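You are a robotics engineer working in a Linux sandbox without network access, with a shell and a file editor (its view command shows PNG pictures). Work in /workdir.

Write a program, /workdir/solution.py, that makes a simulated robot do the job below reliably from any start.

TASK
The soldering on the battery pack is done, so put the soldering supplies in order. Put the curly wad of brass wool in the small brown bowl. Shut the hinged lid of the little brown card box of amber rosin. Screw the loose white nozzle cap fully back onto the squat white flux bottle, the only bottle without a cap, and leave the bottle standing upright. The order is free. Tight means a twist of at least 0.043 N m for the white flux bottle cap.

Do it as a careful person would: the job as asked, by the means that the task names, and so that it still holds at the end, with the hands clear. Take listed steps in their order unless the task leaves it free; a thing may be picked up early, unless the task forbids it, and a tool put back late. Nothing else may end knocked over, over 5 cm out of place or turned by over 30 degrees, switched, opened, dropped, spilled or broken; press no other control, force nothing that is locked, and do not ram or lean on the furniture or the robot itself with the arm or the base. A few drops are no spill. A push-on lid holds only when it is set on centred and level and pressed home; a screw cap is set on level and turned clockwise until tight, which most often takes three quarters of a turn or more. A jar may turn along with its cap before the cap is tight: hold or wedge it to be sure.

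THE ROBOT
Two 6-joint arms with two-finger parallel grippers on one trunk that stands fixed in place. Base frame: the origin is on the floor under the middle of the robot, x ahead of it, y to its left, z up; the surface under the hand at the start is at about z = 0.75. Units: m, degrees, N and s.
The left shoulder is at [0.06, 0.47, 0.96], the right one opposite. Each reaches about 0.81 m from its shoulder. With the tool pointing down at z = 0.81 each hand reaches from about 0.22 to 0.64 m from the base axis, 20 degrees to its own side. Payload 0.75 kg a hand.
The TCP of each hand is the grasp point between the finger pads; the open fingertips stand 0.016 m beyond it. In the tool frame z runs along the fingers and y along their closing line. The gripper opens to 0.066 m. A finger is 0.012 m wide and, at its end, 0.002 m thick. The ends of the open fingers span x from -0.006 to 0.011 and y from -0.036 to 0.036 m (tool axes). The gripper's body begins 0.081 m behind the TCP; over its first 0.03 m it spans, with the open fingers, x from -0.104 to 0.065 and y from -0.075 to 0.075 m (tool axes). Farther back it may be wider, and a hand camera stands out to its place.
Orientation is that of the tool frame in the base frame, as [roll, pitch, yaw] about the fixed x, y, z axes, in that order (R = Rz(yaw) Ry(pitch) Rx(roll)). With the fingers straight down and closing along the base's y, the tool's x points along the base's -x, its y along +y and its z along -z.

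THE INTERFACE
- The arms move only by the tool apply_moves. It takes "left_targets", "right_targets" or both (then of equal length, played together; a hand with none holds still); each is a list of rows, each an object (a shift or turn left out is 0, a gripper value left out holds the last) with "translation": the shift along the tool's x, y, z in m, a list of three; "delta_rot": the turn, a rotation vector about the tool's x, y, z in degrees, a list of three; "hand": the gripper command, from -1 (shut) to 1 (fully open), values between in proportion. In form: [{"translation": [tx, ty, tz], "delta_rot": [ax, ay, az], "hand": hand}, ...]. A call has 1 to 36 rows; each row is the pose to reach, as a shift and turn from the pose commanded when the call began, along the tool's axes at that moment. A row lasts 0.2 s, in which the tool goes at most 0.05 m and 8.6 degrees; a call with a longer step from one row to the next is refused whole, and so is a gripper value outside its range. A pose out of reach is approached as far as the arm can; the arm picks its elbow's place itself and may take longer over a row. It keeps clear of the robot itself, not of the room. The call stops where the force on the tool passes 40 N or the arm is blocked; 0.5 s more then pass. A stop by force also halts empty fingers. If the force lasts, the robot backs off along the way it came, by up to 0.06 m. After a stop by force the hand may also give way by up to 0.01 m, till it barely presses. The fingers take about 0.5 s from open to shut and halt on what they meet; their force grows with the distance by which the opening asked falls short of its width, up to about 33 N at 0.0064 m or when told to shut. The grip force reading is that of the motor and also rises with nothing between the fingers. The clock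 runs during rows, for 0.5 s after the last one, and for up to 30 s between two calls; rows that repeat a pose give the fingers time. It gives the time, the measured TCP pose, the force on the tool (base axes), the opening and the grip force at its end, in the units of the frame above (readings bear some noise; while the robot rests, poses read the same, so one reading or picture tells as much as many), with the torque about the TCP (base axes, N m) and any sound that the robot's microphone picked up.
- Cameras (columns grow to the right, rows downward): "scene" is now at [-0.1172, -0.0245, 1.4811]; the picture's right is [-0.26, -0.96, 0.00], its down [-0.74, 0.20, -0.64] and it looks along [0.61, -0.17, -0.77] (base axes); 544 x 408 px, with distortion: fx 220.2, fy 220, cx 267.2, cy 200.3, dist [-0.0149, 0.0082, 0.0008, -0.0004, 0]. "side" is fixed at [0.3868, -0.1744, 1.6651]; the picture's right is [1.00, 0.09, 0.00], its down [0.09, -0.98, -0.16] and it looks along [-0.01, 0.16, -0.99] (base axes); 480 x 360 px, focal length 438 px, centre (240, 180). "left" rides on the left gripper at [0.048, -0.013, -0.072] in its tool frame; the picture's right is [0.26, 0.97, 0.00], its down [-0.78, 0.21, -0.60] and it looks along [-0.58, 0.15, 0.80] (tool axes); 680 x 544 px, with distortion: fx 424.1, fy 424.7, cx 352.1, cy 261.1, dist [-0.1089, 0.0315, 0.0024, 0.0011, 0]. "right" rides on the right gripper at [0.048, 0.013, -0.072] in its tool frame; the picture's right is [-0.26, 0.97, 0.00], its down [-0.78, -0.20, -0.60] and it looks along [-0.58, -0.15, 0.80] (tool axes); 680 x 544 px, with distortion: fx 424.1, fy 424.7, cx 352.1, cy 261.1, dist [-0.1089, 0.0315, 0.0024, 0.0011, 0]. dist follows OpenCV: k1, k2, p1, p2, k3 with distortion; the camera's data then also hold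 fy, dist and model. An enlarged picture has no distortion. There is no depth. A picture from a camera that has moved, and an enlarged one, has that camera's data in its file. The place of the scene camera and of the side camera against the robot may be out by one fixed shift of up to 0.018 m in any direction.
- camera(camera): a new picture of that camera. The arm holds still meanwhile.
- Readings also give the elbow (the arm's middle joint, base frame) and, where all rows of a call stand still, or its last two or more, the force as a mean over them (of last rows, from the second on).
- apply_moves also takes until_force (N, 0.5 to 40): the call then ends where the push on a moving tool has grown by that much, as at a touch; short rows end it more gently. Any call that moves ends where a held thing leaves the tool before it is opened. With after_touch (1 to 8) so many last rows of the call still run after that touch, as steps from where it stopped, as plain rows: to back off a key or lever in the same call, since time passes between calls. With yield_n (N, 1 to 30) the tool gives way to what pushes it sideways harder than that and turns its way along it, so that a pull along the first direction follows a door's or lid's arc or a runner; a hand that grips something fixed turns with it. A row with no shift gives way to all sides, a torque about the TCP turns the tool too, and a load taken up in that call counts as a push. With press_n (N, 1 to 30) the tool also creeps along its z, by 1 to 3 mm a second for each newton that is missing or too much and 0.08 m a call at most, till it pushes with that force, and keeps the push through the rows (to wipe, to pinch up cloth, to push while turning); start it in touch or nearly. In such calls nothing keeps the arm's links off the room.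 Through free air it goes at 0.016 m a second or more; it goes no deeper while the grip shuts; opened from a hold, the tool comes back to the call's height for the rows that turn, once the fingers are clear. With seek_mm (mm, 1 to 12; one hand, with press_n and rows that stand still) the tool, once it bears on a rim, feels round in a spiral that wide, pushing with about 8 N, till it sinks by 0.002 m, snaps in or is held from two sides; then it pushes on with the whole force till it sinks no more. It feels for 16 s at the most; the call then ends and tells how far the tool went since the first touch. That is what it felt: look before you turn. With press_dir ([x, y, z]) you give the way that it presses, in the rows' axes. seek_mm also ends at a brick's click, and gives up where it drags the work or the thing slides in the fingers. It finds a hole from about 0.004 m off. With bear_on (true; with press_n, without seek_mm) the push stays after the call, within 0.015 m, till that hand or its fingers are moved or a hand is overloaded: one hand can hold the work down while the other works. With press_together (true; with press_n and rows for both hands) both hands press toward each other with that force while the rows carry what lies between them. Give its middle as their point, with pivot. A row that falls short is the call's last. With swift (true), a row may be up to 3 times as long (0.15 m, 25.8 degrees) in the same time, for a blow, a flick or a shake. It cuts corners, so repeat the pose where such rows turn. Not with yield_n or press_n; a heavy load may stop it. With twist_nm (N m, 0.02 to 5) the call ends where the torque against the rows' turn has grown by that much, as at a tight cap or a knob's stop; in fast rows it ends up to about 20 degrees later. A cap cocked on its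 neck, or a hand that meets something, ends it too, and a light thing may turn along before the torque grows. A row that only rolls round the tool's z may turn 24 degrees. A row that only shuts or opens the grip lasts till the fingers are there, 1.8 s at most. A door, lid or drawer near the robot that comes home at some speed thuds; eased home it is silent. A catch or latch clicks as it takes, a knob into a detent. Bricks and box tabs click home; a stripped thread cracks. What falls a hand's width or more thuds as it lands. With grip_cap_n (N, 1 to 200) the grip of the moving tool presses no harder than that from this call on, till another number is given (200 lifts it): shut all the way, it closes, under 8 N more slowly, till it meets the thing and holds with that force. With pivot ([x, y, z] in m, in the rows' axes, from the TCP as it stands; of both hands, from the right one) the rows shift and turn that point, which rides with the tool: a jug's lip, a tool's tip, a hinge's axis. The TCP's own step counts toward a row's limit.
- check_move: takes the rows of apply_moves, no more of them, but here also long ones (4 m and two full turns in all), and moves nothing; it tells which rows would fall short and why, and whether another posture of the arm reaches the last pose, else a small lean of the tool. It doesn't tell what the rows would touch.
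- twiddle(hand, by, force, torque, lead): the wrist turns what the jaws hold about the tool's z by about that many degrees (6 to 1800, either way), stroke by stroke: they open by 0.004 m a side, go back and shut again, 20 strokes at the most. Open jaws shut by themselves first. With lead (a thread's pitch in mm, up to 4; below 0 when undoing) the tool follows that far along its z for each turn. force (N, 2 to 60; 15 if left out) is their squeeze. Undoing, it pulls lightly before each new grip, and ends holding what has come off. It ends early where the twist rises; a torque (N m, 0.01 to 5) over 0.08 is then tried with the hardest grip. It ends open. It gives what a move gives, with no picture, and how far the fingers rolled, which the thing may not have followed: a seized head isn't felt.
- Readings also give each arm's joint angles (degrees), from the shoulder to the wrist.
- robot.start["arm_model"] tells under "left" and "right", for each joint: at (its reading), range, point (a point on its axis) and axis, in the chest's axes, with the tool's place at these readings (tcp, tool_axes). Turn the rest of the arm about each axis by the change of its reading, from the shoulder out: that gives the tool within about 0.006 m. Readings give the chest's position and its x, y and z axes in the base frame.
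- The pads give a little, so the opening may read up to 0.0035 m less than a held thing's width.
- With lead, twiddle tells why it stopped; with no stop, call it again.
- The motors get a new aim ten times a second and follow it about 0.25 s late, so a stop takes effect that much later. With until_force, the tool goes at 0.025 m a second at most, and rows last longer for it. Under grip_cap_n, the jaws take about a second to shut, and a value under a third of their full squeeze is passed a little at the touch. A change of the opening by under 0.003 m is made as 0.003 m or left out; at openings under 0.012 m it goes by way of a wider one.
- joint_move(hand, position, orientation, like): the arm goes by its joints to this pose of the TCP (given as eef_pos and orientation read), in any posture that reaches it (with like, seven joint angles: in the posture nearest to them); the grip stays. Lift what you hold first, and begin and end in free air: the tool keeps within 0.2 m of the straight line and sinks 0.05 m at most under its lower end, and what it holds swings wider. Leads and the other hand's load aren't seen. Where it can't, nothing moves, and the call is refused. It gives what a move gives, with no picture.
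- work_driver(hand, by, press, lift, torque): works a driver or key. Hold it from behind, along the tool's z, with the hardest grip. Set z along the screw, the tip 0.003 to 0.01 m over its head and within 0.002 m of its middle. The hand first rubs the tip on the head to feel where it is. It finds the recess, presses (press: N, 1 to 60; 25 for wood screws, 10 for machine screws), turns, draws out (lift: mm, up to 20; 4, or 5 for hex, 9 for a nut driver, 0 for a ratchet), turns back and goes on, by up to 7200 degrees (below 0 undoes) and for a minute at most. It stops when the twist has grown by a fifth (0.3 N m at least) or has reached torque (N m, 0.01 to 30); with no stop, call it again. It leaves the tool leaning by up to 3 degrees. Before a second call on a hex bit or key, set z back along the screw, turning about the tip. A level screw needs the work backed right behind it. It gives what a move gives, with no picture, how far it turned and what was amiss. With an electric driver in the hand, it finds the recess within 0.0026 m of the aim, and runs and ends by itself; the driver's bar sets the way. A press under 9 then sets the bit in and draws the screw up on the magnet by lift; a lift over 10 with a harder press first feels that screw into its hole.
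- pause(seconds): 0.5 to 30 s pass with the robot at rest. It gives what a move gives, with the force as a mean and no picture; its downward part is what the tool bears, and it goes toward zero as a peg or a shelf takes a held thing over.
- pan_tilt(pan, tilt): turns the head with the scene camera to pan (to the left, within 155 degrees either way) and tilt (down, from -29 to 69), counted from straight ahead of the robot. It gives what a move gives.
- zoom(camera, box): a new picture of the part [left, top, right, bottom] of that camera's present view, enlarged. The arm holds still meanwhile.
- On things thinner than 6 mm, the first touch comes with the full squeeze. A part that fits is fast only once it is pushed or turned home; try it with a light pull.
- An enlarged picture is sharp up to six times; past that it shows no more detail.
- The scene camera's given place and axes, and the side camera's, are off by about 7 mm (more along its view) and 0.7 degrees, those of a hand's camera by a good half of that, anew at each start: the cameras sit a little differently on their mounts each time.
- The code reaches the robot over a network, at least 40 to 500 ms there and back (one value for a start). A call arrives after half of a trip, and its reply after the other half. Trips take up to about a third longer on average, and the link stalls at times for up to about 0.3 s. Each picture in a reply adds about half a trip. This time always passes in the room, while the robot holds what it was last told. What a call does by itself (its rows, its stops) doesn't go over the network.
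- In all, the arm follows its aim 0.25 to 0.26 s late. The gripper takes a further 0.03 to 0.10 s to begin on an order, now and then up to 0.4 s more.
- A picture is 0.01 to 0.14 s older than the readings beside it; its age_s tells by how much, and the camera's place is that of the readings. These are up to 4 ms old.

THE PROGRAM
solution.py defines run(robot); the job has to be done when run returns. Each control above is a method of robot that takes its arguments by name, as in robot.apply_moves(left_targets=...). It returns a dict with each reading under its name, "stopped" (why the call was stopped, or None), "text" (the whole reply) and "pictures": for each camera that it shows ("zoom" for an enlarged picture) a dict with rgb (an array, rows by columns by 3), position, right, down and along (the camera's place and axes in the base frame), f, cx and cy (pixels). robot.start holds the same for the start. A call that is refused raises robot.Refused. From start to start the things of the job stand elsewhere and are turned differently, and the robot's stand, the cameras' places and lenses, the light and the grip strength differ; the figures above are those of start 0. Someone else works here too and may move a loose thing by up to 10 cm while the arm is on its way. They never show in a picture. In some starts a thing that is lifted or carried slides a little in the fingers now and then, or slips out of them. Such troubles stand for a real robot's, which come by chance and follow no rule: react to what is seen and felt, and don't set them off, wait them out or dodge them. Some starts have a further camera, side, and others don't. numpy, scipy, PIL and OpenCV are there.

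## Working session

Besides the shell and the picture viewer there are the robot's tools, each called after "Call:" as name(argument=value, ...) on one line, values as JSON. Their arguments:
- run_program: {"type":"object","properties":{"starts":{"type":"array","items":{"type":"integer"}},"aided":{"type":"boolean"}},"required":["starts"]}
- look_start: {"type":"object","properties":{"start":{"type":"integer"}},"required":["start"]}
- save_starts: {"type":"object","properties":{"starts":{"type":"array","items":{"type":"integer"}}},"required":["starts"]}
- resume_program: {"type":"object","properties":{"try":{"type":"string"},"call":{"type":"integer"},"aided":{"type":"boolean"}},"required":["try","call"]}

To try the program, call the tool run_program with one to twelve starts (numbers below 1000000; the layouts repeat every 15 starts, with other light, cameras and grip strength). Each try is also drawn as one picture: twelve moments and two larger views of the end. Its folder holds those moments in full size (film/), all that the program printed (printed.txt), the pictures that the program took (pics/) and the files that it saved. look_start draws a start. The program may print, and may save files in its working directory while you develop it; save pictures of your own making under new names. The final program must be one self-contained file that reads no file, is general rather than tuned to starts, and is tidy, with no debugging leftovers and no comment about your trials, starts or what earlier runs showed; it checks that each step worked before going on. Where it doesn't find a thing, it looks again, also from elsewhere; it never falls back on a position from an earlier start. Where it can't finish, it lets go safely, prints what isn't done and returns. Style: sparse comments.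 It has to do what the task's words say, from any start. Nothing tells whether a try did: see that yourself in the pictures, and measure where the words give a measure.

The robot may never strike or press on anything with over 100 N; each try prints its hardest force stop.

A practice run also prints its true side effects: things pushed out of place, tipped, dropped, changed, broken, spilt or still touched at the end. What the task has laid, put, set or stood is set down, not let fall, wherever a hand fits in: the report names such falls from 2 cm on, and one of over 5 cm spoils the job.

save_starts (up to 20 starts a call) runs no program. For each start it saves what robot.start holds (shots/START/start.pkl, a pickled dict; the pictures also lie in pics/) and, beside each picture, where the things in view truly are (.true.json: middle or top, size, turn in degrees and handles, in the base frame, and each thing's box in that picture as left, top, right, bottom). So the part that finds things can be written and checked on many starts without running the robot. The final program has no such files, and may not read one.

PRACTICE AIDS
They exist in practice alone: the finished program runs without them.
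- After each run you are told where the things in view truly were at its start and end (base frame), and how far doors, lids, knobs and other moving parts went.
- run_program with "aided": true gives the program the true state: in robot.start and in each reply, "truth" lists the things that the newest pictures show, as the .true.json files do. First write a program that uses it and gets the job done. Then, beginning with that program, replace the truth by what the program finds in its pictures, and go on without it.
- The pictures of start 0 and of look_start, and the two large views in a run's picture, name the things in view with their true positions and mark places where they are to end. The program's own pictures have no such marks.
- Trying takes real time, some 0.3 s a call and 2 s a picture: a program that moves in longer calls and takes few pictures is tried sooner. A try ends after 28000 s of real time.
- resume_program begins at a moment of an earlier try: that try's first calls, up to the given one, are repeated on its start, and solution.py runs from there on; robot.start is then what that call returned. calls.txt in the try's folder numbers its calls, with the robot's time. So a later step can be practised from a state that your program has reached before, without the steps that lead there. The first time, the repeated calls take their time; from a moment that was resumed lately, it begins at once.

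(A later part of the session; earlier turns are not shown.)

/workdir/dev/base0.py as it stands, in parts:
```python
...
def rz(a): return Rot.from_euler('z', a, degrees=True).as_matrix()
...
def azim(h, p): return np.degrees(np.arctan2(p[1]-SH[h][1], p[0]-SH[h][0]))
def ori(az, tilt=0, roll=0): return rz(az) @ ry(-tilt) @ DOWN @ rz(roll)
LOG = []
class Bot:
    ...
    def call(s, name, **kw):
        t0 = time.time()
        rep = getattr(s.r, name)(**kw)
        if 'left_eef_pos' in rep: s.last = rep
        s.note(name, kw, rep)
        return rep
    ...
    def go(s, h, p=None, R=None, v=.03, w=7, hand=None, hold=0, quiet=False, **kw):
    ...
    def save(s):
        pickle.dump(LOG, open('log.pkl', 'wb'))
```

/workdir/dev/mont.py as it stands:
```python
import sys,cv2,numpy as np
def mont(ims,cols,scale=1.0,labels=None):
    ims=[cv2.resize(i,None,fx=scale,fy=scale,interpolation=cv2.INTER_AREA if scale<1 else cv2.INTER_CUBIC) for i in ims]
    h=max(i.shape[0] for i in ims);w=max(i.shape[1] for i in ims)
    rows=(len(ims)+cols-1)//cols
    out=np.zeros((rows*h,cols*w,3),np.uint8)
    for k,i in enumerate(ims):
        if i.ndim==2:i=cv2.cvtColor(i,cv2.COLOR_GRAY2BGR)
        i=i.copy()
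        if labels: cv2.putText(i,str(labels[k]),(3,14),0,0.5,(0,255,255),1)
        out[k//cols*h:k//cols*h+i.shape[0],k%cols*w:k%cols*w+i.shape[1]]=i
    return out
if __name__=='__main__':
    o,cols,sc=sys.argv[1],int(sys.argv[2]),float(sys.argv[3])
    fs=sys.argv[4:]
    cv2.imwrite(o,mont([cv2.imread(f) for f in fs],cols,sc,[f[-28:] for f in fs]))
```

View /workdir/view/a.png

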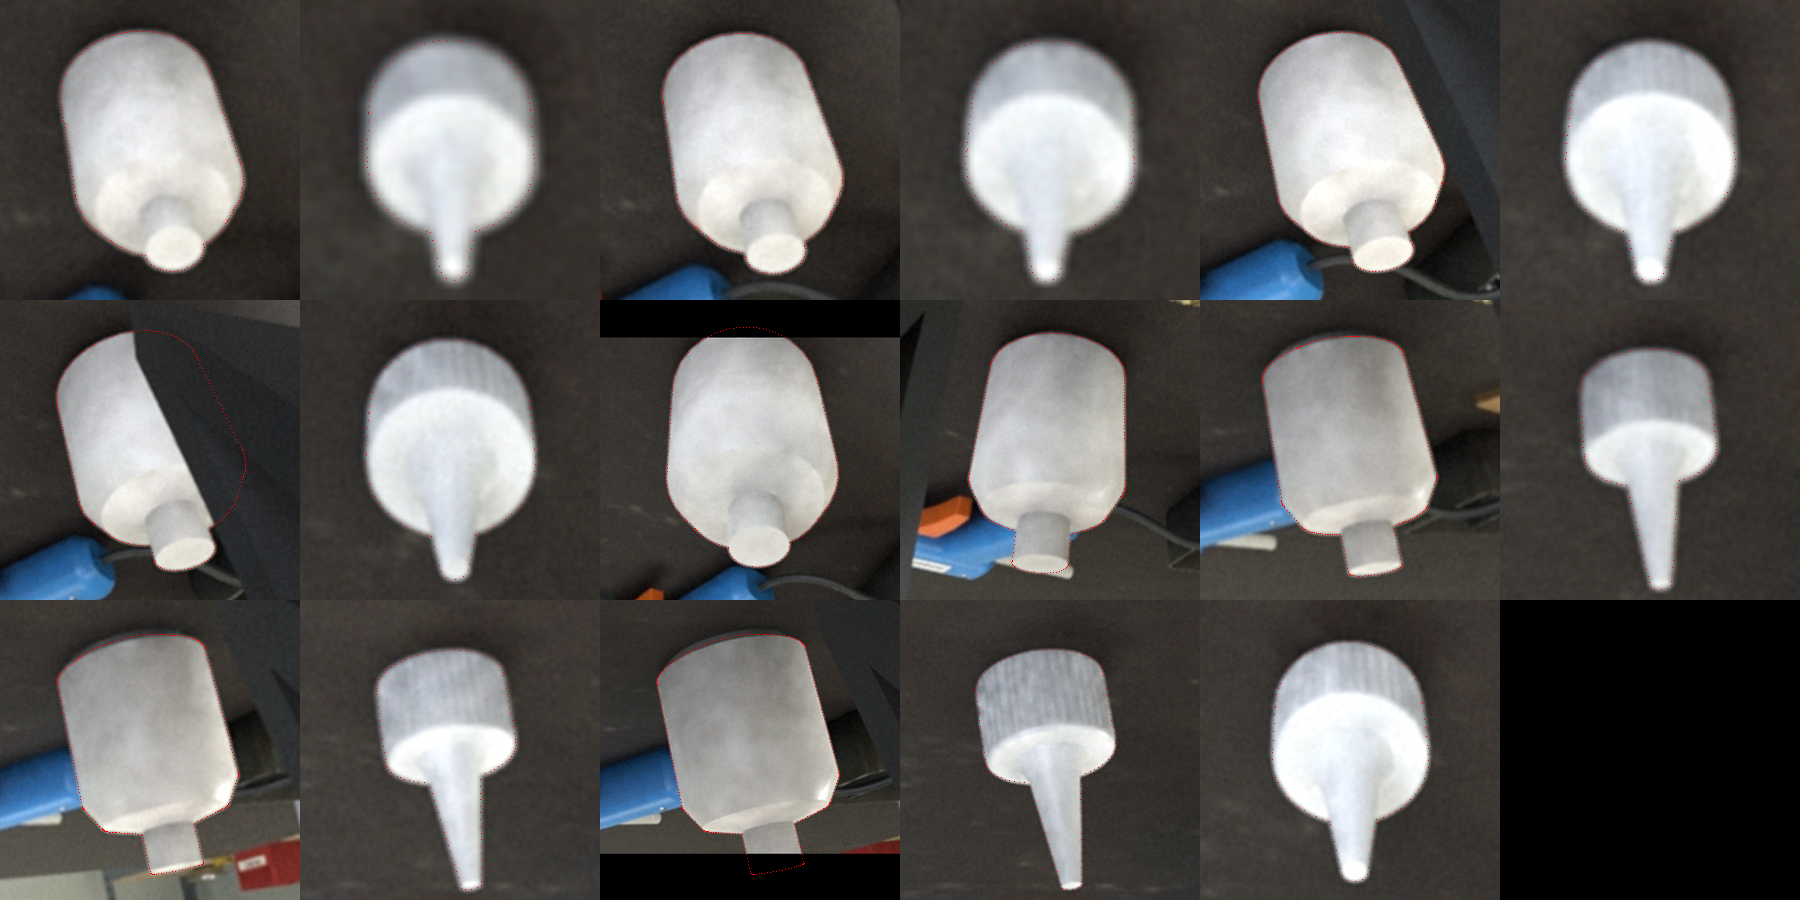

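```bash
cd /workdir; cat > dev/kin0.py <<'E'
import numpy as np, cv2
from scipy.spatial.transform import Rotation as Rot
def rot(v): return cv2.Rodrigues(np.asarray(v,float))[0]
def rotvec(R): return Rot.from_matrix(R).as_rotvec()
class Chain:
    def __init__(s,start,h):
        m=start['arm_model'][h]; s.use=[i for i,a in enumerate(m['axis']) if any(a)]
        o=np.array(start['chest position'])
        s.q0=np.radians(m['at'])[s.use]; s.lim=np.radians(m['range'])[s.use]
        s.pt=np.array(m['point'])[s.use]+o; a=np.array(m['axis'])[s.use]; s.ax=a/np.linalg.norm(a,axis=1)[:,None]
        s.p=np.array(start[h+'_eef_pos']); s.R=Rot.from_euler('xyz',start[h+'_orientation'],degrees=True).as_matrix()
    def fk(s,q):
        R=np.eye(3);t=np.zeros(3);A=[];P=[]
        for a,c,d in zip(s.ax,s.pt,q-s.q0):
            A.append(R@a);P.append(R@c+t); R=R@rot(a*d); t=P[-1]-R@c
        p=R@s.p+t;A=np.array(A)
        return p,R@s.R,np.vstack([np.cross(A,p-np.array(P)).T,A.T])
    def ik(s,p,R,q):
        for _ in range(30):
            a,B,J=s.fk(q);e=np.r_[p-a,rotvec(R@B.T)]
            if abs(e).max()<1e-6:break
            d=np.linalg.solve(J.T@J+1e-6*np.eye(6),J.T@e); q=q+d/max(1,abs(d).max()/.3)
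        return q
E
cat > dev/fr0.py <<'E'
import pickle,sys
sys.path.insert(0,'dev')
from kin0 import *
np.set_printoptions(precision=2,suppress=True,linewidth=200)
L=pickle.load(open('runs/002_start0/log.pkl','rb'))
c=Chain(L[0][2],'right');h='right';ql=c.q0
for i,(n,kw,r,cmd) in enumerate(L):
    if n not in('apply_moves','start'):continue
    q=np.radians(r[h+'_joint angles'])[c.use]
    p=np.array(r[h+'_eef_pos']);R=Rot.from_euler('xyz',r[h+'_orientation'],degrees=True).as_matrix()
    a,B,J=c.fk(q);qm=c.ik(p,R,q)
    qc=c.ik(*cmd[h],q) if cmd else qm
    tau=-J.T@np.r_[r[h+'_ft_force'],r[h+'_moment']]
    if i<22 or 33<i<46 or i>57:print(i,'fk',(a-p)*1e3,'moved',np.degrees(qm-ql),'qc-q',np.degrees(qc-qm) if i<22 else '','tau',tau)
    ql=qm
E
python3 dev/fr0.py
```

```text
0 fk [-0.12 -0.1  -0.07] moved [-0. -0.  0. -0. -0. -0.] qc-q [0. 0. 0. 0. 0. 0.] tau [-0.02 -0.21 -0.01 -0.02  0.1  -0.02]
3 fk [ 0.19 -0.18 -0.17] moved [-11.49  19.98  -6.79   0.77   0.74 -49.19] qc-q [-0.06  0.64 -0.42 -0.57  0.29 -0.34] tau [-0.14 -1.81 -5.1  -0.12 -2.81  0.  ]
6 fk [ 0.01 -0.65 -0.71] moved [-0.06 13.51 -8.47 -0.42 -9.24 -0.45] qc-q [ 0.04  0.48 -0.2  -0.18 -0.58  0.14] tau [ 0.16 -2.05 -5.46  0.   -4.11 -0.03]
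8 fk [0.09 0.26 0.24] moved [ -1.35   7.07  -3.72  -0.06 -13.25  -1.39] qc-q [-0.18  0.16  0.2  -0.2  -0.77 -0.04] tau [ 0.03 -2.17 -5.72 -0.09 -4.46 -0.07]
10 fk [ 0.09 -0.16 -0.09] moved [ -0.56   0.78   7.09   0.47 -23.36  -0.96] qc-q [-0.27  0.27  0.84 -0.1  -1.01 -0.02] tau [-0.6   2.87  2.4  -0.17  0.71 -0.05]
12 fk [ 0.46 -0.26  0.12] moved [ 0.04 -3.17 -0.53 -0.04  6.    0.2 ] qc-q [ 0.01 -2.04 -0.37 -0.2   0.21  0.22] tau [-0.11 -4.2  -2.22 -0.09  0.04  0.01]
14 fk [ 0.12  0.19 -0.4 ] moved [  4.74   7.75 -15.    -0.59  -4.26   2.16] qc-q [ 0.03  0.1   0.23 -0.21 -1.03  0.06] tau [-0.58 -2.36 -5.54 -0.22 -4.35 -0.03]
16 fk [ 0.6  -0.25 -0.08] moved [ 4.35 -4.08 14.72 -0.04  5.06  0.3 ] qc-q [ 0.12 -2.27  0.71 -0.16  0.16  0.2 ] tau [1.02 0.16 5.19 0.33 4.53 0.04]
18 fk [-0.03 -0.29 -0.7 ] moved [  7.48   9.91 -21.61  -0.09   0.31  -0.38] qc-q [ 0.04  0.34 -0.17  0.02 -0.17 -0.07] tau [ 0.57 -2.5  -6.16  0.21 -5.09  0.01]
20 fk [ 0.57 -0.21 -0.23] moved [-15.09 -30.75  61.35   2.05 -29.07  -3.8 ] qc-q [-0.   -1.62  0.28 -0.67 -0.18  0.58] tau [ 0.18 -1.28  3.76 -0.05  2.15 -0.04]
34 fk [ 0.24 -0.24 -0.49] moved [-0.    0.24 -0.34  0.    0.31 -0.  ] qc-q  tau [ 0.07 -1.16 -4.85 -0.02 -3.33 -0.02]
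35 fk [-0.23 -0.47 -0.24] moved [-0.01  0.15 -0.34 -0.   -0.   -0.01] qc-q  tau [-0.23 -0.94 -5.12 -0.18 -3.41 -0.05]
36 fk [-0.14 -0.34 -0.74] moved [-0.01  0.04 -0.09 -0.    0.05 -0.01] qc-q  tau [-0.1  -1.14 -5.09 -0.07 -3.34 -0.01]
37 fk [ 0.02  0.04 -0.08] moved [-0.02  0.25 -0.24 -0.   -0.01 -0.02] qc-q  tau [-0.15 -1.92 -5.68 -0.15 -3.4  -0.04]
38 fk [ 0.03 -0.6  -0.63] moved [-0.13  0.27 -0.56 -0.02  0.3  -0.13] qc-q  tau [-0.64 -1.37 -5.17 -0.32 -3.27 -0.02]
39 fk [ 0.12 -0.23 -0.24] moved [-0.16  0.54 -0.68  0.08  0.24 -0.18] qc-q  tau [-0.43 -1.29 -5.29 -0.31 -3.44 -0.06]
40 fk [ 0.32 -0.    0.21] moved [-0.01  0.04 -0.08 -0.    0.04 -0.  ] qc-q  tau [-0.1  -1.56 -5.3  -0.18 -3.31 -0.07]
41 fk [ 0.05 -0.12  0.26] moved [-0.01 -0.01  0.02 -0.   -0.01 -0.01] qc-q  tau [-0.07  0.02 -0.79 -0.1  -0.52 -0.03]
42 fk [ 0.15 -0.12  0.46] moved [ 0.01 -0.    0.04  0.   -0.04  0.01] qc-q  tau [-0.02  2.24  2.55 -0.07  1.02 -0.03]
43 fk [ 0.13 -0.39  0.21] moved [0.02 0.02 0.21 0.01 0.07 0.02] qc-q  tau [0.53 2.33 3.1  0.19 1.21 0.  ]
44 fk [ 0.33 -0.25  0.15] moved [ 0.13 -0.05  0.58 -0.08 -0.13  0.15] qc-q  tau [0.17 1.57 3.41 0.07 1.76 0.03]
45 fk [-0.18 -0.28  0.25] moved [ 0.16  0.02  0.58  0.01 -0.4   0.06] qc-q  tau [0.46 1.24 3.83 0.24 2.19 0.04]
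58 fk [ 0.26 -0.18  0.35] moved [-0.11 -0.01  0.06 -0.02 -0.05 -0.1 ] qc-q  tau [ 0.16  0.41  3.16  0.01  2.32 -0.02]
59 fk [-0.15 -0.41 -0.09] moved [-0.01 -0.01  0.02 -0.   -0.01 -0.01] qc-q  tau [-0.37  0.39  2.8  -0.19  2.17 -0.02]
60 fk [-0.12 -0.33 -0.13] moved [-0.01 -0.02  0.02  0.    0.09 -0.01] qc-q  tau [-0.26 -1.3  -0.3  -0.13  0.66 -0.01]
61 fk [-0.12 -0.23 -0.33] moved [-0.01 -0.03  0.01 -0.    0.02 -0.01] qc-q  tau [ 0.28 -1.82 -1.55  0.01 -0.09 -0.08]
62 fk [-0.28 -0.26 -0.28] moved [-0.01  0.03 -0.15  0.    0.42 -0.01] qc-q  tau [ 0.11 -2.88 -2.39  0.01 -0.29 -0.04]
63 fk [-0.03  0.03 -0.5 ] moved [-0.01 -0.09 -0.08  0.    0.37 -0.01] qc-q  tau [-0.12 -3.16 -2.88 -0.07 -0.51 -0.01]
64 fk [0.32 0.38 0.38] moved [-0.01  0.01 -0.11 -0.    0.09 -0.  ] qc-q  tau [-0.23 -2.02 -1.48 -0.17 -0.2  -0.05]
65 fk [ 0.12  0.18 -0.02] moved [ 0.   -0.05 -0.01 -0.   -0.04  0.  ] qc-q  tau [ 0.14 -0.69  1.3   0.07  1.16  0.01]
66 fk [ 0.71 -0.46 -0.08] moved [ 0.   -0.02  0.02 -0.   -0.1   0.  ] qc-q  tau [-0.13 -0.36  1.5  -0.04  1.15 -0.01]
67 fk [ 0.68 -0.44 -0.13] moved [-0.   -0.   -0.01 -0.   -0.09 -0.  ] qc-q  tau [-0.13 -0.12  1.12 -0.07  0.68 -0.01]
68 fk [ 0.43 -0.54  0.28] moved [-0.01  0.01  0.26 -0.01 -0.57 -0.01] qc-q  tau [ 0.17  1.14  4.11  0.06  2.5  -0.03]
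69 fk [ 0.23 -0.72 -0.31] moved [ 0.    0.01 -0.04 -0.   -0.17  0.  ] qc-q  tau [-0.25  1.42  3.54 -0.12  1.92 -0.01]
70 fk [ 0.02 -0.95 -0.55] moved [ 0.01 -0.03  0.09  0.   -0.06  0.01] qc-q  tau [-0.1   1.24  2.65 -0.01  1.31  0.01]
71 fk [ 0.07 -0.57 -0.53] moved [ 0.   -0.03  0.16 -0.08 -0.09 29.87] qc-q  tau [-0.14 -0.29  0.79 -0.21  0.62 -0.01]
72 fk [ 0.11 -0.41  0.32] moved [-0.02  0.03 -0.05  0.02  0.04 29.88] qc-q  tau [-0.2   0.52  1.53 -0.05  0.81 -0.02]
73 fk [ 0.15 -0.32  0.22] moved [-0.01 -0.02  0.01  0.02  0.02 29.94] qc-q  tau [-0.2   0.42  1.71  0.04  1.    0.04]
74 fk [ 0.04 -0.42  0.17] moved [  0.02  -0.02   0.03  -0.04   0.03 -29.12] qc-q  tau [-0.18  0.46  1.96 -0.06  1.14  0.01]
75 fk [ 0.24 -0.67 -0.05] moved [  0.02  -0.02  -0.02   0.05   0.03 -60.15] qc-q  tau [-0.39  1.06  2.31 -0.07  1.06  0.02]
76 fk [ 0.62 -0.19 -0.08] moved [ -0.02  -0.01   0.03  -0.    -0.07 -59.85] qc-q  tau [ 0.1   0.88  2.69 -0.08  1.71 -0.06]
```

```bash
cd /workdir; cat > dev/e2.py <<'E'
def jm(b, h, p, R):
    rep = b.call('joint_move', hand=h, position=list(map(float, p)), orientation=Rot.from_matrix(R).as_euler('xyz', degrees=True).tolist())
    b.cmd[h] = (np.array(p, float), R); LOG[-1] = LOG[-1][:3] + (dict(b.cmd),)
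    print('jm', rep['t'], rep[h+'_eef_pos'], rep[h+'_joint angles'], rep['stopped'])
def run(robot):
    b = Bot(robot)
    rng = np.random.default_rng(int(robot.start['left_eef_pos'][0]*1e4))
    try:
        bot = np.array(b.truth['white flux bottle']['centre'])
        b.call('pan_tilt', pan=-8, tilt=48)
        b.go('left', [.30, .22, 1.08], ori(-45, 0), quiet=True)
        b.go('right', [.55, -.40, 1.12], ori(8, 30), quiet=True)
        b.call('zoom', camera='scene', box=[200, 150, 336, 252])
        b.go('right', [.80, -.366, 1.12], ori(8, 72), quiet=True); print(b.last['right_joint angles'])
        for hand in (1, .4, -.2, -.7, -1):
            b.go('right', hand=hand, quiet=True); b.call('camera', camera='right')
        b.go('right', [.55, -.40, 1.12], ori(8, 30), hand=1, quiet=True)
        b.go('right', [.42, -.18, .95], ori(38, -10), quiet=True); b.call('camera', camera='right')
        for r in (-50, 0, 50):
            b.go('right', [.49, -.13, .90], ori(38, 0, r), quiet=True); b.call('camera', camera='right')
        for h in ('right', 'left'):
            az = azim(h, bot); u = rz(az)[:, 0]
            for back, z, t in ((.10, .90, 15), (.05, .85, 28), (.03, .85, 40)):
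                b.go(h, np.r_[(bot-back*u)[:2], z], ori(az, t+(10 if h == 'left' else 0)), quiet=True); b.call('camera', camera=h)
                print(h, b.last[h+'_joint angles'], [k for k in b.last if 'reach' in k])
            if h == 'right':
                for c, t in (([.46, -.17, .88], 0), ([.54, -.06, .88], 25)):
                    p = np.array(c)
                    b.go(h, p, ori(azim(h, p), t), quiet=True)
                    for k in range(16):
                        p = p + (np.array(c)-p)*.3*(k % 2) + np.clip(rng.normal(size=3), -1.5, 1.5)*(.012 if k % 2 else .004)
                        b.go(h, p, ori(azim(h, c), t), v=.008, quiet=True)
                b.go(h, [.35, -.3, 1.0], ori(30), quiet=True)
        b.go('left', [.45, .02, 1.12], ori(-49, 30), quiet=True)
        b.go('left', [.58, -.05, 1.14], ori(-45, 72), quiet=True); print(b.last['left_joint angles'])
        for hand in (1, .4, -.2, -.7, -1):
            b.go('left', hand=hand, quiet=True); b.call('camera', camera='left')
        jm(b, 'left', [.40, .10, 1.08], ori(-45, 0))
    finally:
        b.save()
E
cat dev/base0.py dev/e2.py > solution.py
```

```text
(no output)
```

Call:
run_program(starts=[1,2,3,7], aided=true)

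```text
start 1: the program ran to its end; ended at 111 s after 84 calls; force stops 0; side effects: none; picture: runs/003_start1/film.png
truly, at the start (base frame, m): brass wool wad middle [0.482, -0.034, 0.758], turned 9.0 degrees; brown scrap bowl middle [0.54, -0.311, 0.764], turned 156.0 degrees; rosin box lid middle [0.469, 0.07, 0.779], turned to 110.0 degrees (shut 0.0, open 140.0); white flux bottle middle [0.555, -0.043, 0.785], turned 172.0 degrees; red balance wire middle [0.281, 0.131, 0.798]; white balance wire middle [0.272, 0.115, 0.797]; yellow balance wire middle [0.278, 0.14, 0.795]; bare battery pack middle [0.297, 0.124, 0.773], turned -106.0 degrees; grey power lead middle [0.359, 0.191, 0.779]; work lamp head middle [0.512, 0.243, 0.919], turned to -0.0 degrees (shut -35.0, open 35.0); red power lead middle [0.225, 0.112, 0.79]; solder wire middle [0.413, 0.192, 0.78]; solder spool middle [0.425, 0.19, 0.763], turned -90.0 degrees; pink wire offcut middle [0.371, 0.2, 0.751]; rosin box middle [0.45, 0.07, 0.757], turned -90.0 degrees; steel tweezers middle [0.287, 0.251, 0.754], turned -69.0 degrees
truly, at the end (base frame, m): brass wool wad middle [0.482, -0.034, 0.758], turned 9.0 degrees; brown scrap bowl middle [0.54, -0.311, 0.764], turned 156.0 degrees; rosin box lid middle [0.469, 0.07, 0.779], turned to 110.0 degrees (shut 0.0, open 140.0); white flux bottle middle [0.555, -0.043, 0.785], turned 172.0 degrees; work lamp head middle [0.512, 0.243, 0.919], turned to -0.0 degrees (shut -35.0, open 35.0); pliers handle middle [0.324, -0.273, 0.758], turned to 0.0 degrees (shut 0.0, open 32.0); combination pliers middle [0.352, -0.251, 0.758], turned -90.0 degrees; iron switch middle [0.304, -0.115, 0.773], turned to -12.0 degrees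 (shut -12.0, open 12.0); grey power lead middle [0.359, 0.191, 0.779]; red half case middle [0.35, -0.478, 0.76], turned -87.0 degrees; rosin box middle [0.45, 0.07, 0.757], turned -90.0 degrees; bare battery pack middle [0.297, 0.124, 0.773], turned -106.0 degrees; solder spool middle [0.425, 0.19, 0.763], turned -90.0 degrees; soldering iron middle [0.328, -0.067, 0.76], turned -118.0 degrees; iron cord middle [0.331, -0.344, 0.683]; red power lead middle [0.225, 0.112, 0.79]
truly, parts that move: rosin box lid turns from 0 (shut) to 140 (open) degrees: 110 at the start, 110 to 110 on the way, 110 at the end; work lamp head turns from -35 (shut) to 35 (open) degrees: -0 at the start, -0 to -0 on the way, -0 at the end; iron switch turns from -12 (shut) to 12 (open) degrees: -12 at the start, -12 to -12 on the way, -12 at the end; tweezers leg turns from 0 (shut) to 5 (open) degrees: -0 at the start, -0 to -0 on the way, -0 at the end; pliers handle turns from 0 (shut) to 32 (open) degrees: 0 at the start, 0 to 0 on the way, 0 at the end; glue gun trigger turns from 0 (shut) to 20 (open) degrees: -0 at the start, -0 to -0 on the way, -0 at the end
[7.8, 49.0, 0.0, 27.8, 0.5, 32.2, 0.2]
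right [40.6, 34.8, 0.0, 73.3, 0.0, 58.5, 0.3] []
right [40.6, 39.2, 0.0, 74.7, 0.3, 38.0, 0.0] []
right [40.7, 39.2, 0.0, 80.5, 0.0, 20.4, 0.2] []
left [46.1, 39.2, 0.0, 64.3, 0.3, 52.0, -0.1] []
left [46.0, 47.1, 0.0, 63.9, 0.6, 31.7, -0.5] []
left [46.1, 47.6, 0.0, 68.4, 1.2, 14.0, -1.0] []
[45.2, 44.6, 0.0, 31.0, 0.1, 33.4, 0.1]
jm 111.0 [0.4042, 0.0973, 1.0562] [47.2, 38.5, 0.0, 32.4, 0.1, 111.9, 2.4] None

start 2: the program ran to its end; ended at 124 s after 84 calls; force stops 0; side effects: none; picture: runs/003_start2/film.png
truly, at the start (base frame, m): brass wool wad middle [0.434, -0.117, 0.758], turned -90.0 degrees; brown scrap bowl middle [0.527, -0.325, 0.764], turned 69.0 degrees; rosin box lid middle [0.469, 0.02, 0.779], turned to 110.0 degrees (shut 0.0, open 140.0); white flux bottle middle [0.516, -0.092, 0.785], turned 15.0 degrees; red balance wire middle [0.281, 0.081, 0.798]; white balance wire middle [0.272, 0.065, 0.797]; yellow balance wire middle [0.278, 0.09, 0.795]; bare battery pack middle [0.297, 0.074, 0.773], turned -106.0 degrees; grey power lead middle [0.359, 0.141, 0.779]; red power lead middle [0.225, 0.062, 0.79]; solder wire middle [0.413, 0.142, 0.78]; work lamp head middle [0.512, 0.193, 0.919], turned to -0.0 degrees (shut -35.0, open 35.0); solder spool middle [0.425, 0.14, 0.763], turned -90.0 degrees; pink wire offcut middle [0.371, 0.15, 0.751]; rosin box middle [0.45, 0.02, 0.757], turned -90.0 degrees; steel tweezers middle [0.287, 0.201, 0.754], turned -69.0 degrees
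truly, at the end (base frame, m): brass wool wad middle [0.434, -0.117, 0.758], turned -90.0 degrees; brown scrap bowl middle [0.527, -0.325, 0.764], turned 69.0 degrees; rosin box lid middle [0.469, 0.02, 0.779], turned to 110.0 degrees (shut 0.0, open 140.0); white flux bottle middle [0.516, -0.092, 0.785], turned 15.0 degrees; work lamp head middle [0.512, 0.193, 0.919], turned to -0.0 degrees (shut -35.0, open 35.0); combination pliers middle [0.352, -0.301, 0.758], turned -90.0 degrees; pliers handle middle [0.324, -0.323, 0.758], turned to 0.0 degrees (shut 0.0, open 32.0); iron switch middle [0.304, -0.165, 0.773], turned to -12.0 degrees (shut -12.0, open 12.0); solder wire middle [0.413, 0.142, 0.78]; grey power lead middle [0.359, 0.141, 0.779]; soldering iron middle [0.328, -0.117, 0.76], turned -118.0 degrees; solder spool middle [0.425, 0.14, 0.763], turned -90.0 degrees; bare battery pack middle [0.297, 0.074, 0.773], turned -106.0 degrees; rosin box middle [0.45, 0.02, 0.757], turned -90.0 degrees; red power lead middle [0.225, 0.062, 0.79]; battery case lid middle [0.402, 0.222, 0.765], turned 88.0 degrees
truly, parts that move: rosin box lid turns from 0 (shut) to 140 (open) degrees: 110 at the start, 110 to 110 on the way, 110 at the end; work lamp head turns from -35 (shut) to 35 (open) degrees: -0 at the start, -0 to -0 on the way, -0 at the end; iron switch turns from -12 (shut) to 12 (open) degrees: -12 at the start, -12 to -12 on the way, -12 at the end; tweezers leg turns from 0 (shut) to 5 (open) degrees: -0 at the start, -0 to -0 on the way, -0 at the end; pliers handle turns from 0 (shut) to 32 (open) degrees: 0 at the start, 0 to 0 on the way, 0 at the end; glue gun trigger turns from 0 (shut) to 20 (open) degrees: -0 at the start, -0 to -0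 on the way, -0 at the end; lamp gooseneck turns from 0 (shut) to 60 (open) degrees: -0 at the start, -0 to -0 on the way, -0 at the end
[7.9, 47.2, 0.0, 31.1, 0.4, 30.8, 0.2]
right [39.7, 23.9, 0.0, 91.5, -0.1, 51.3, 0.5] []
right [39.6, 28.6, 0.0, 94.2, 0.4, 28.8, -0.3] []
right [39.7, 29.1, 0.0, 98.6, -0.1, 12.1, 0.3] []
left [50.8, 41.4, 0.0, 59.6, 0.1, 54.5, 0.2] []
left [50.8, 49.3, 0.0, 59.7, 0.0, 33.5, -0.3] []
left [50.9, 49.7, 0.0, 64.0, 0.2, 16.0, -0.4] []
[44.9, 45.4, 0.0, 29.4, 0.7, 33.6, -0.5]
jm 123.3 [0.4045, 0.0963, 1.0554] [47.3, 38.9, 0.0, 31.9, 0.0, 112.0, 2.0] None

start 3: the program ran to its end; ended at 91 s after 84 calls; force stops 0; side effects: none; picture: runs/003_start3/film.png
truly, at the start (base frame, m): brass wool wad middle [0.469, -0.04, 0.758], turned -77.0 degrees; brown scrap bowl middle [0.565, -0.246, 0.764], turned -45.0 degrees; rosin box lid middle [0.469, 0.07, 0.779], turned to 110.0 degrees (shut 0.0, open 140.0); white flux bottle middle [0.557, -0.043, 0.785], turned 173.0 degrees; iron switch middle [0.304, -0.115, 0.773], turned to -12.0 degrees (shut -12.0, open 12.0); soldering iron middle [0.328, -0.067, 0.76], turned -118.0 degrees; combination pliers middle [0.352, -0.251, 0.758], turned -90.0 degrees; red balance wire middle [0.281, 0.131, 0.798]; white balance wire middle [0.272, 0.115, 0.797]; pliers handle middle [0.325, -0.273, 0.758], turned to 0.0 degrees (shut 0.0, open 32.0); yellow balance wire middle [0.278, 0.14, 0.795]; red power lead middle [0.225, 0.112, 0.79]; bare battery pack middle [0.297, 0.124, 0.773], turned -106.0 degrees; work lamp head middle [0.512, 0.244, 0.919], turned to -0.0 degrees (shut -35.0, open 35.0); grey power lead middle [0.359, 0.191, 0.779]; solder wire middle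 [0.413, 0.192, 0.78]
truly, at the end (base frame, m): brass wool wad middle [0.469, -0.04, 0.758], turned -77.0 degrees; brown scrap bowl middle [0.565, -0.246, 0.764], turned -45.0 degrees; rosin box lid middle [0.469, 0.07, 0.779], turned to 110.0 degrees (shut 0.0, open 140.0); white flux bottle middle [0.557, -0.043, 0.785], turned 173.0 degrees; work lamp head middle [0.512, 0.244, 0.919], turned to -0.0 degrees (shut -35.0, open 35.0); pliers handle middle [0.325, -0.273, 0.758], turned to 0.0 degrees (shut 0.0, open 32.0); combination pliers middle [0.352, -0.251, 0.758], turned -90.0 degrees; solder wire middle [0.413, 0.192, 0.78]; iron switch middle [0.304, -0.115, 0.773], turned to -12.0 degrees (shut -12.0, open 12.0); grey power lead middle [0.359, 0.191, 0.779]; red half case middle [0.35, -0.478, 0.76], turned -87.0 degrees; rosin box middle [0.45, 0.07, 0.757], turned -90.0 degrees; bare battery pack middle [0.297, 0.124, 0.773], turned -106.0 degrees; solder spool middle [0.425, 0.19, 0.763], turned -90.0 degrees; soldering iron middle [0.328, -0.067, 0.76], turned -118.0 degrees; iron cord middle [0.332, -0.344, 0.683]
truly, parts that move: rosin box lid turns from 0 (shut) to 140 (open) degrees: 110 at the start, 110 to 110 on the way, 110 at the end; iron switch turns from -12 (shut) to 12 (open) degrees: -12 at the start, -12 to -12 on the way, -12 at the end; pliers handle turns from 0 (shut) to 32 (open) degrees: 0 at the start, 0 to 0 on the way, 0 at the end; work lamp head turns from -35 (shut) to 35 (open) degrees: -0 at the start, -0 to -0 on the way, -0 at the end; tweezers leg turns from 0 (shut) to 5 (open) degrees: -0 at the start, -0 to -0 on the way, -0 at the end; glue gun trigger turns from 0 (shut) to 20 (open) degrees: -0 at the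 start, -0 to -0 on the way, -0 at the end
[7.8, 48.7, 0.0, 28.5, 0.9, 31.6, 0.0]
right [40.5, 35.4, 0.0, 72.1, 0.2, 59.1, 0.0] []
right [40.6, 39.5, 0.0, 74.3, 0.1, 37.7, 0.0] []
right [40.6, 39.7, 0.0, 79.8, -0.1, 20.8, 0.3] []
left [46.0, 39.3, 0.0, 64.1, 0.2, 52.2, 0.0] []
left [46.0, 47.1, 0.0, 64.1, 0.6, 31.5, -0.5] []
left [46.0, 47.9, 0.0, 67.9, 0.9, 14.1, -0.5] []
[45.2, 45.2, 0.0, 30.1, 0.1, 33.5, 0.1]
jm 90.8 [0.4057, 0.0961, 1.0557] [47.3, 38.3, 0.0, 32.9, -0.1, 111.0, 2.4] None

start 7: the program ran to its end; ended at 93 s after 84 calls; force stops 0; side effects: none; picture: runs/003_start7/film.png
truly, at the start (base frame, m): brass wool wad middle [0.444, -0.084, 0.758], turned -108.0 degrees; brown scrap bowl middle [0.504, -0.295, 0.764], turned 176.0 degrees; rosin box lid middle [0.469, 0.07, 0.779], turned to 110.0 degrees (shut 0.0, open 140.0); white flux bottle middle [0.542, -0.06, 0.785], turned -68.0 degrees; red balance wire middle [0.281, 0.131, 0.798]; work lamp head middle [0.512, 0.243, 0.919], turned to -0.0 degrees (shut -35.0, open 35.0); yellow balance wire middle [0.278, 0.14, 0.795]; white balance wire middle [0.272, 0.115, 0.797]; grey power lead middle [0.359, 0.191, 0.779]; combination pliers middle [0.352, -0.251, 0.758], turned -90.0 degrees; bare battery pack middle [0.297, 0.124, 0.773], turned -106.0 degrees; red power lead middle [0.225, 0.112, 0.79]; pliers handle middle [0.324, -0.273, 0.758], turned to 0.0 degrees (shut 0.0, open 32.0); solder wire middle [0.413, 0.192, 0.78]; pink wire offcut middle [0.371, 0.2, 0.751]; solder spool middle [0.425, 0.19, 0.763], turned -90.0 degrees
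truly, at the end (base frame, m): brass wool wad middle [0.444, -0.084, 0.758], turned -108.0 degrees; brown scrap bowl middle [0.504, -0.295, 0.764], turned 176.0 degrees; rosin box lid middle [0.469, 0.07, 0.779], turned to 110.0 degrees (shut 0.0, open 140.0); white flux bottle middle [0.604, -0.074, 0.785], turned -63.0 degrees; work lamp head middle [0.512, 0.243, 0.919], turned to -0.0 degrees (shut -35.0, open 35.0); pliers handle middle [0.324, -0.273, 0.758], turned to 0.0 degrees (shut 0.0, open 32.0); combination pliers middle [0.352, -0.251, 0.758], turned -90.0 degrees; iron switch middle [0.304, -0.115, 0.773], turned to -12.0 degrees (shut -12.0, open 12.0); grey power lead middle [0.359, 0.191, 0.779]; red half case middle [0.35, -0.478, 0.76], turned -87.0 degrees; rosin box middle [0.45, 0.07, 0.757], turned -90.0 degrees; solder spool middle [0.425, 0.19, 0.763], turned -90.0 degrees; bare battery pack middle [0.297, 0.124, 0.773], turned -106.0 degrees; soldering iron middle [0.328, -0.067, 0.76], turned -118.0 degrees; iron cord middle [0.331, -0.344, 0.683]; red power lead middle [0.225, 0.112, 0.79]
truly, parts that move: rosin box lid turns from 0 (shut) to 140 (open) degrees: 110 at the start, 110 to 110 on the way, 110 at the end; work lamp head turns from -35 (shut) to 35 (open) degrees: -0 at the start, -0 to -0 on the way, -0 at the end; pliers handle turns from 0 (shut) to 32 (open) degrees: 0 at the start, 0 to 0 on the way, 0 at the end; iron switch turns from -12 (shut) to 12 (open) degrees: -12 at the start, -12 to -12 on the way, -12 at the end; tweezers leg turns from 0 (shut) to 5 (open) degrees: -0 at the start, -0 to -0 on the way, -0 at the end; glue gun trigger turns from 0 (shut) to 20 (open) degrees: -0 at the start, -0 to -0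 on the way, -0 at the end
[8.0, 48.3, 0.0, 28.6, 0.1, 31.4, 0.4]
right [40.4, 31.0, 0.0, 79.8, -0.4, 55.9, 0.5] []
right [40.4, 35.2, 0.0, 81.7, -0.6, 34.6, 0.5] []
right [40.4, 35.3, 0.0, 87.1, -1.5, 17.5, 1.4] []
left [47.6, 40.1, 0.0, 62.7, 0.1, 52.7, 0.1] []
left [47.6, 47.5, 0.0, 63.0, -0.6, 31.8, 0.5] []
left [47.6, 48.2, 0.0, 66.9, 0.5, 14.9, -0.6] []
[45.1, 44.9, 0.0, 30.6, 0.1, 33.5, -0.1]
jm 92.7 [0.4048, 0.0957, 1.0555] [47.4, 38.3, 0.0, 32.9, 0.0, 111.0, 2.2] None
```

```bash
cd /workdir; cat > dev/fr1.py <<'E'
import pickle,sys
sys.path.insert(0,'dev')
from kin0 import *
from mont import mont
from scipy.optimize import least_squares
np.set_printoptions(precision=2,suppress=True,linewidth=200)
ims=[];fing=[]
for s in (1,2,3,7):
    L=pickle.load(open(f'runs/003_start{s}/log.pkl','rb'))
    h='right';c=Chain(L[0][2],h);ql=c.q0;D=[];last=None
    for i,(n,kw,r,cmd) in enumerate(L):
        for t in r.get('truth',[]):
            if t['name']=='white flux bottle' and t['centre']!=last: print(s,i,n,t['centre'],r.get('right_eef_pos'),r.get('left_eef_pos'));last=t['centre']
        if n=='camera' and (i in (7,11,15) or i==len(L)-10): fing.append(r['pictures'][kw['camera']]['rgb'][...,::-1])
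        if n!='apply_moves' or 'right_targets' not in kw:continue
        q=np.radians(r[h+'_joint angles'])[c.use]
        p=np.array(r[h+'_eef_pos']);R=Rot.from_euler('xyz',r[h+'_orientation'],degrees=True).as_matrix()
        qm=c.ik(p,R,q);qc=c.ik(*cmd[h],q)
        D.append((np.degrees(qm-ql),np.degrees(qc-qm),np.degrees(qc),np.degrees(qm)));ql=qm
    D=np.array(D)[9:]
    for j in range(6):
        im=np.full((200,280,3),255,np.uint8);cv2.line(im,(140,0),(140,200),0);
        for y in(-3,-2,-1,0,1):cv2.line(im,(0,70-y*40),(280,70-y*40),(200,200,200) if y else 0)
        for d in D: cv2.circle(im,(int(140+np.clip(d[0,j],-3,3)*45),int(70-d[1,j]*40)),2,(0,0,255),-1)
        ims.append(im)
cv2.imwrite('view/a.png',mont(ims,6));cv2.imwrite('view/b.png',mont(fing[:8],4,.7))
E
python3 dev/fr1.py
```

```text
1 0 start [0.555, -0.043, 0.785] [0.3153, -0.1622, 1.0697] [0.3346, 0.1159, 0.9942]
2 0 start [0.516, -0.092, 0.785] [0.3098, -0.1719, 1.0822] [0.3478, 0.0614, 0.9695]
3 0 start [0.557, -0.043, 0.785] [0.3148, -0.1622, 1.0359] [0.2645, 0.1199, 1.0911]
7 0 start [0.542, -0.06, 0.785] [0.428, -0.2573, 1.0007] [0.3248, 0.1398, 1.0277]
7 27 apply_moves [0.591, -0.071, 0.785] [0.5057, -0.0917, 0.8596] [0.3005, 0.219, 1.0774]
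7 28 camera [0.602, -0.074, 0.785] None None
7 29 apply_moves [0.604, -0.074, 0.785] [0.521, -0.0791, 0.8574] [0.3005, 0.219, 1.0775]
```

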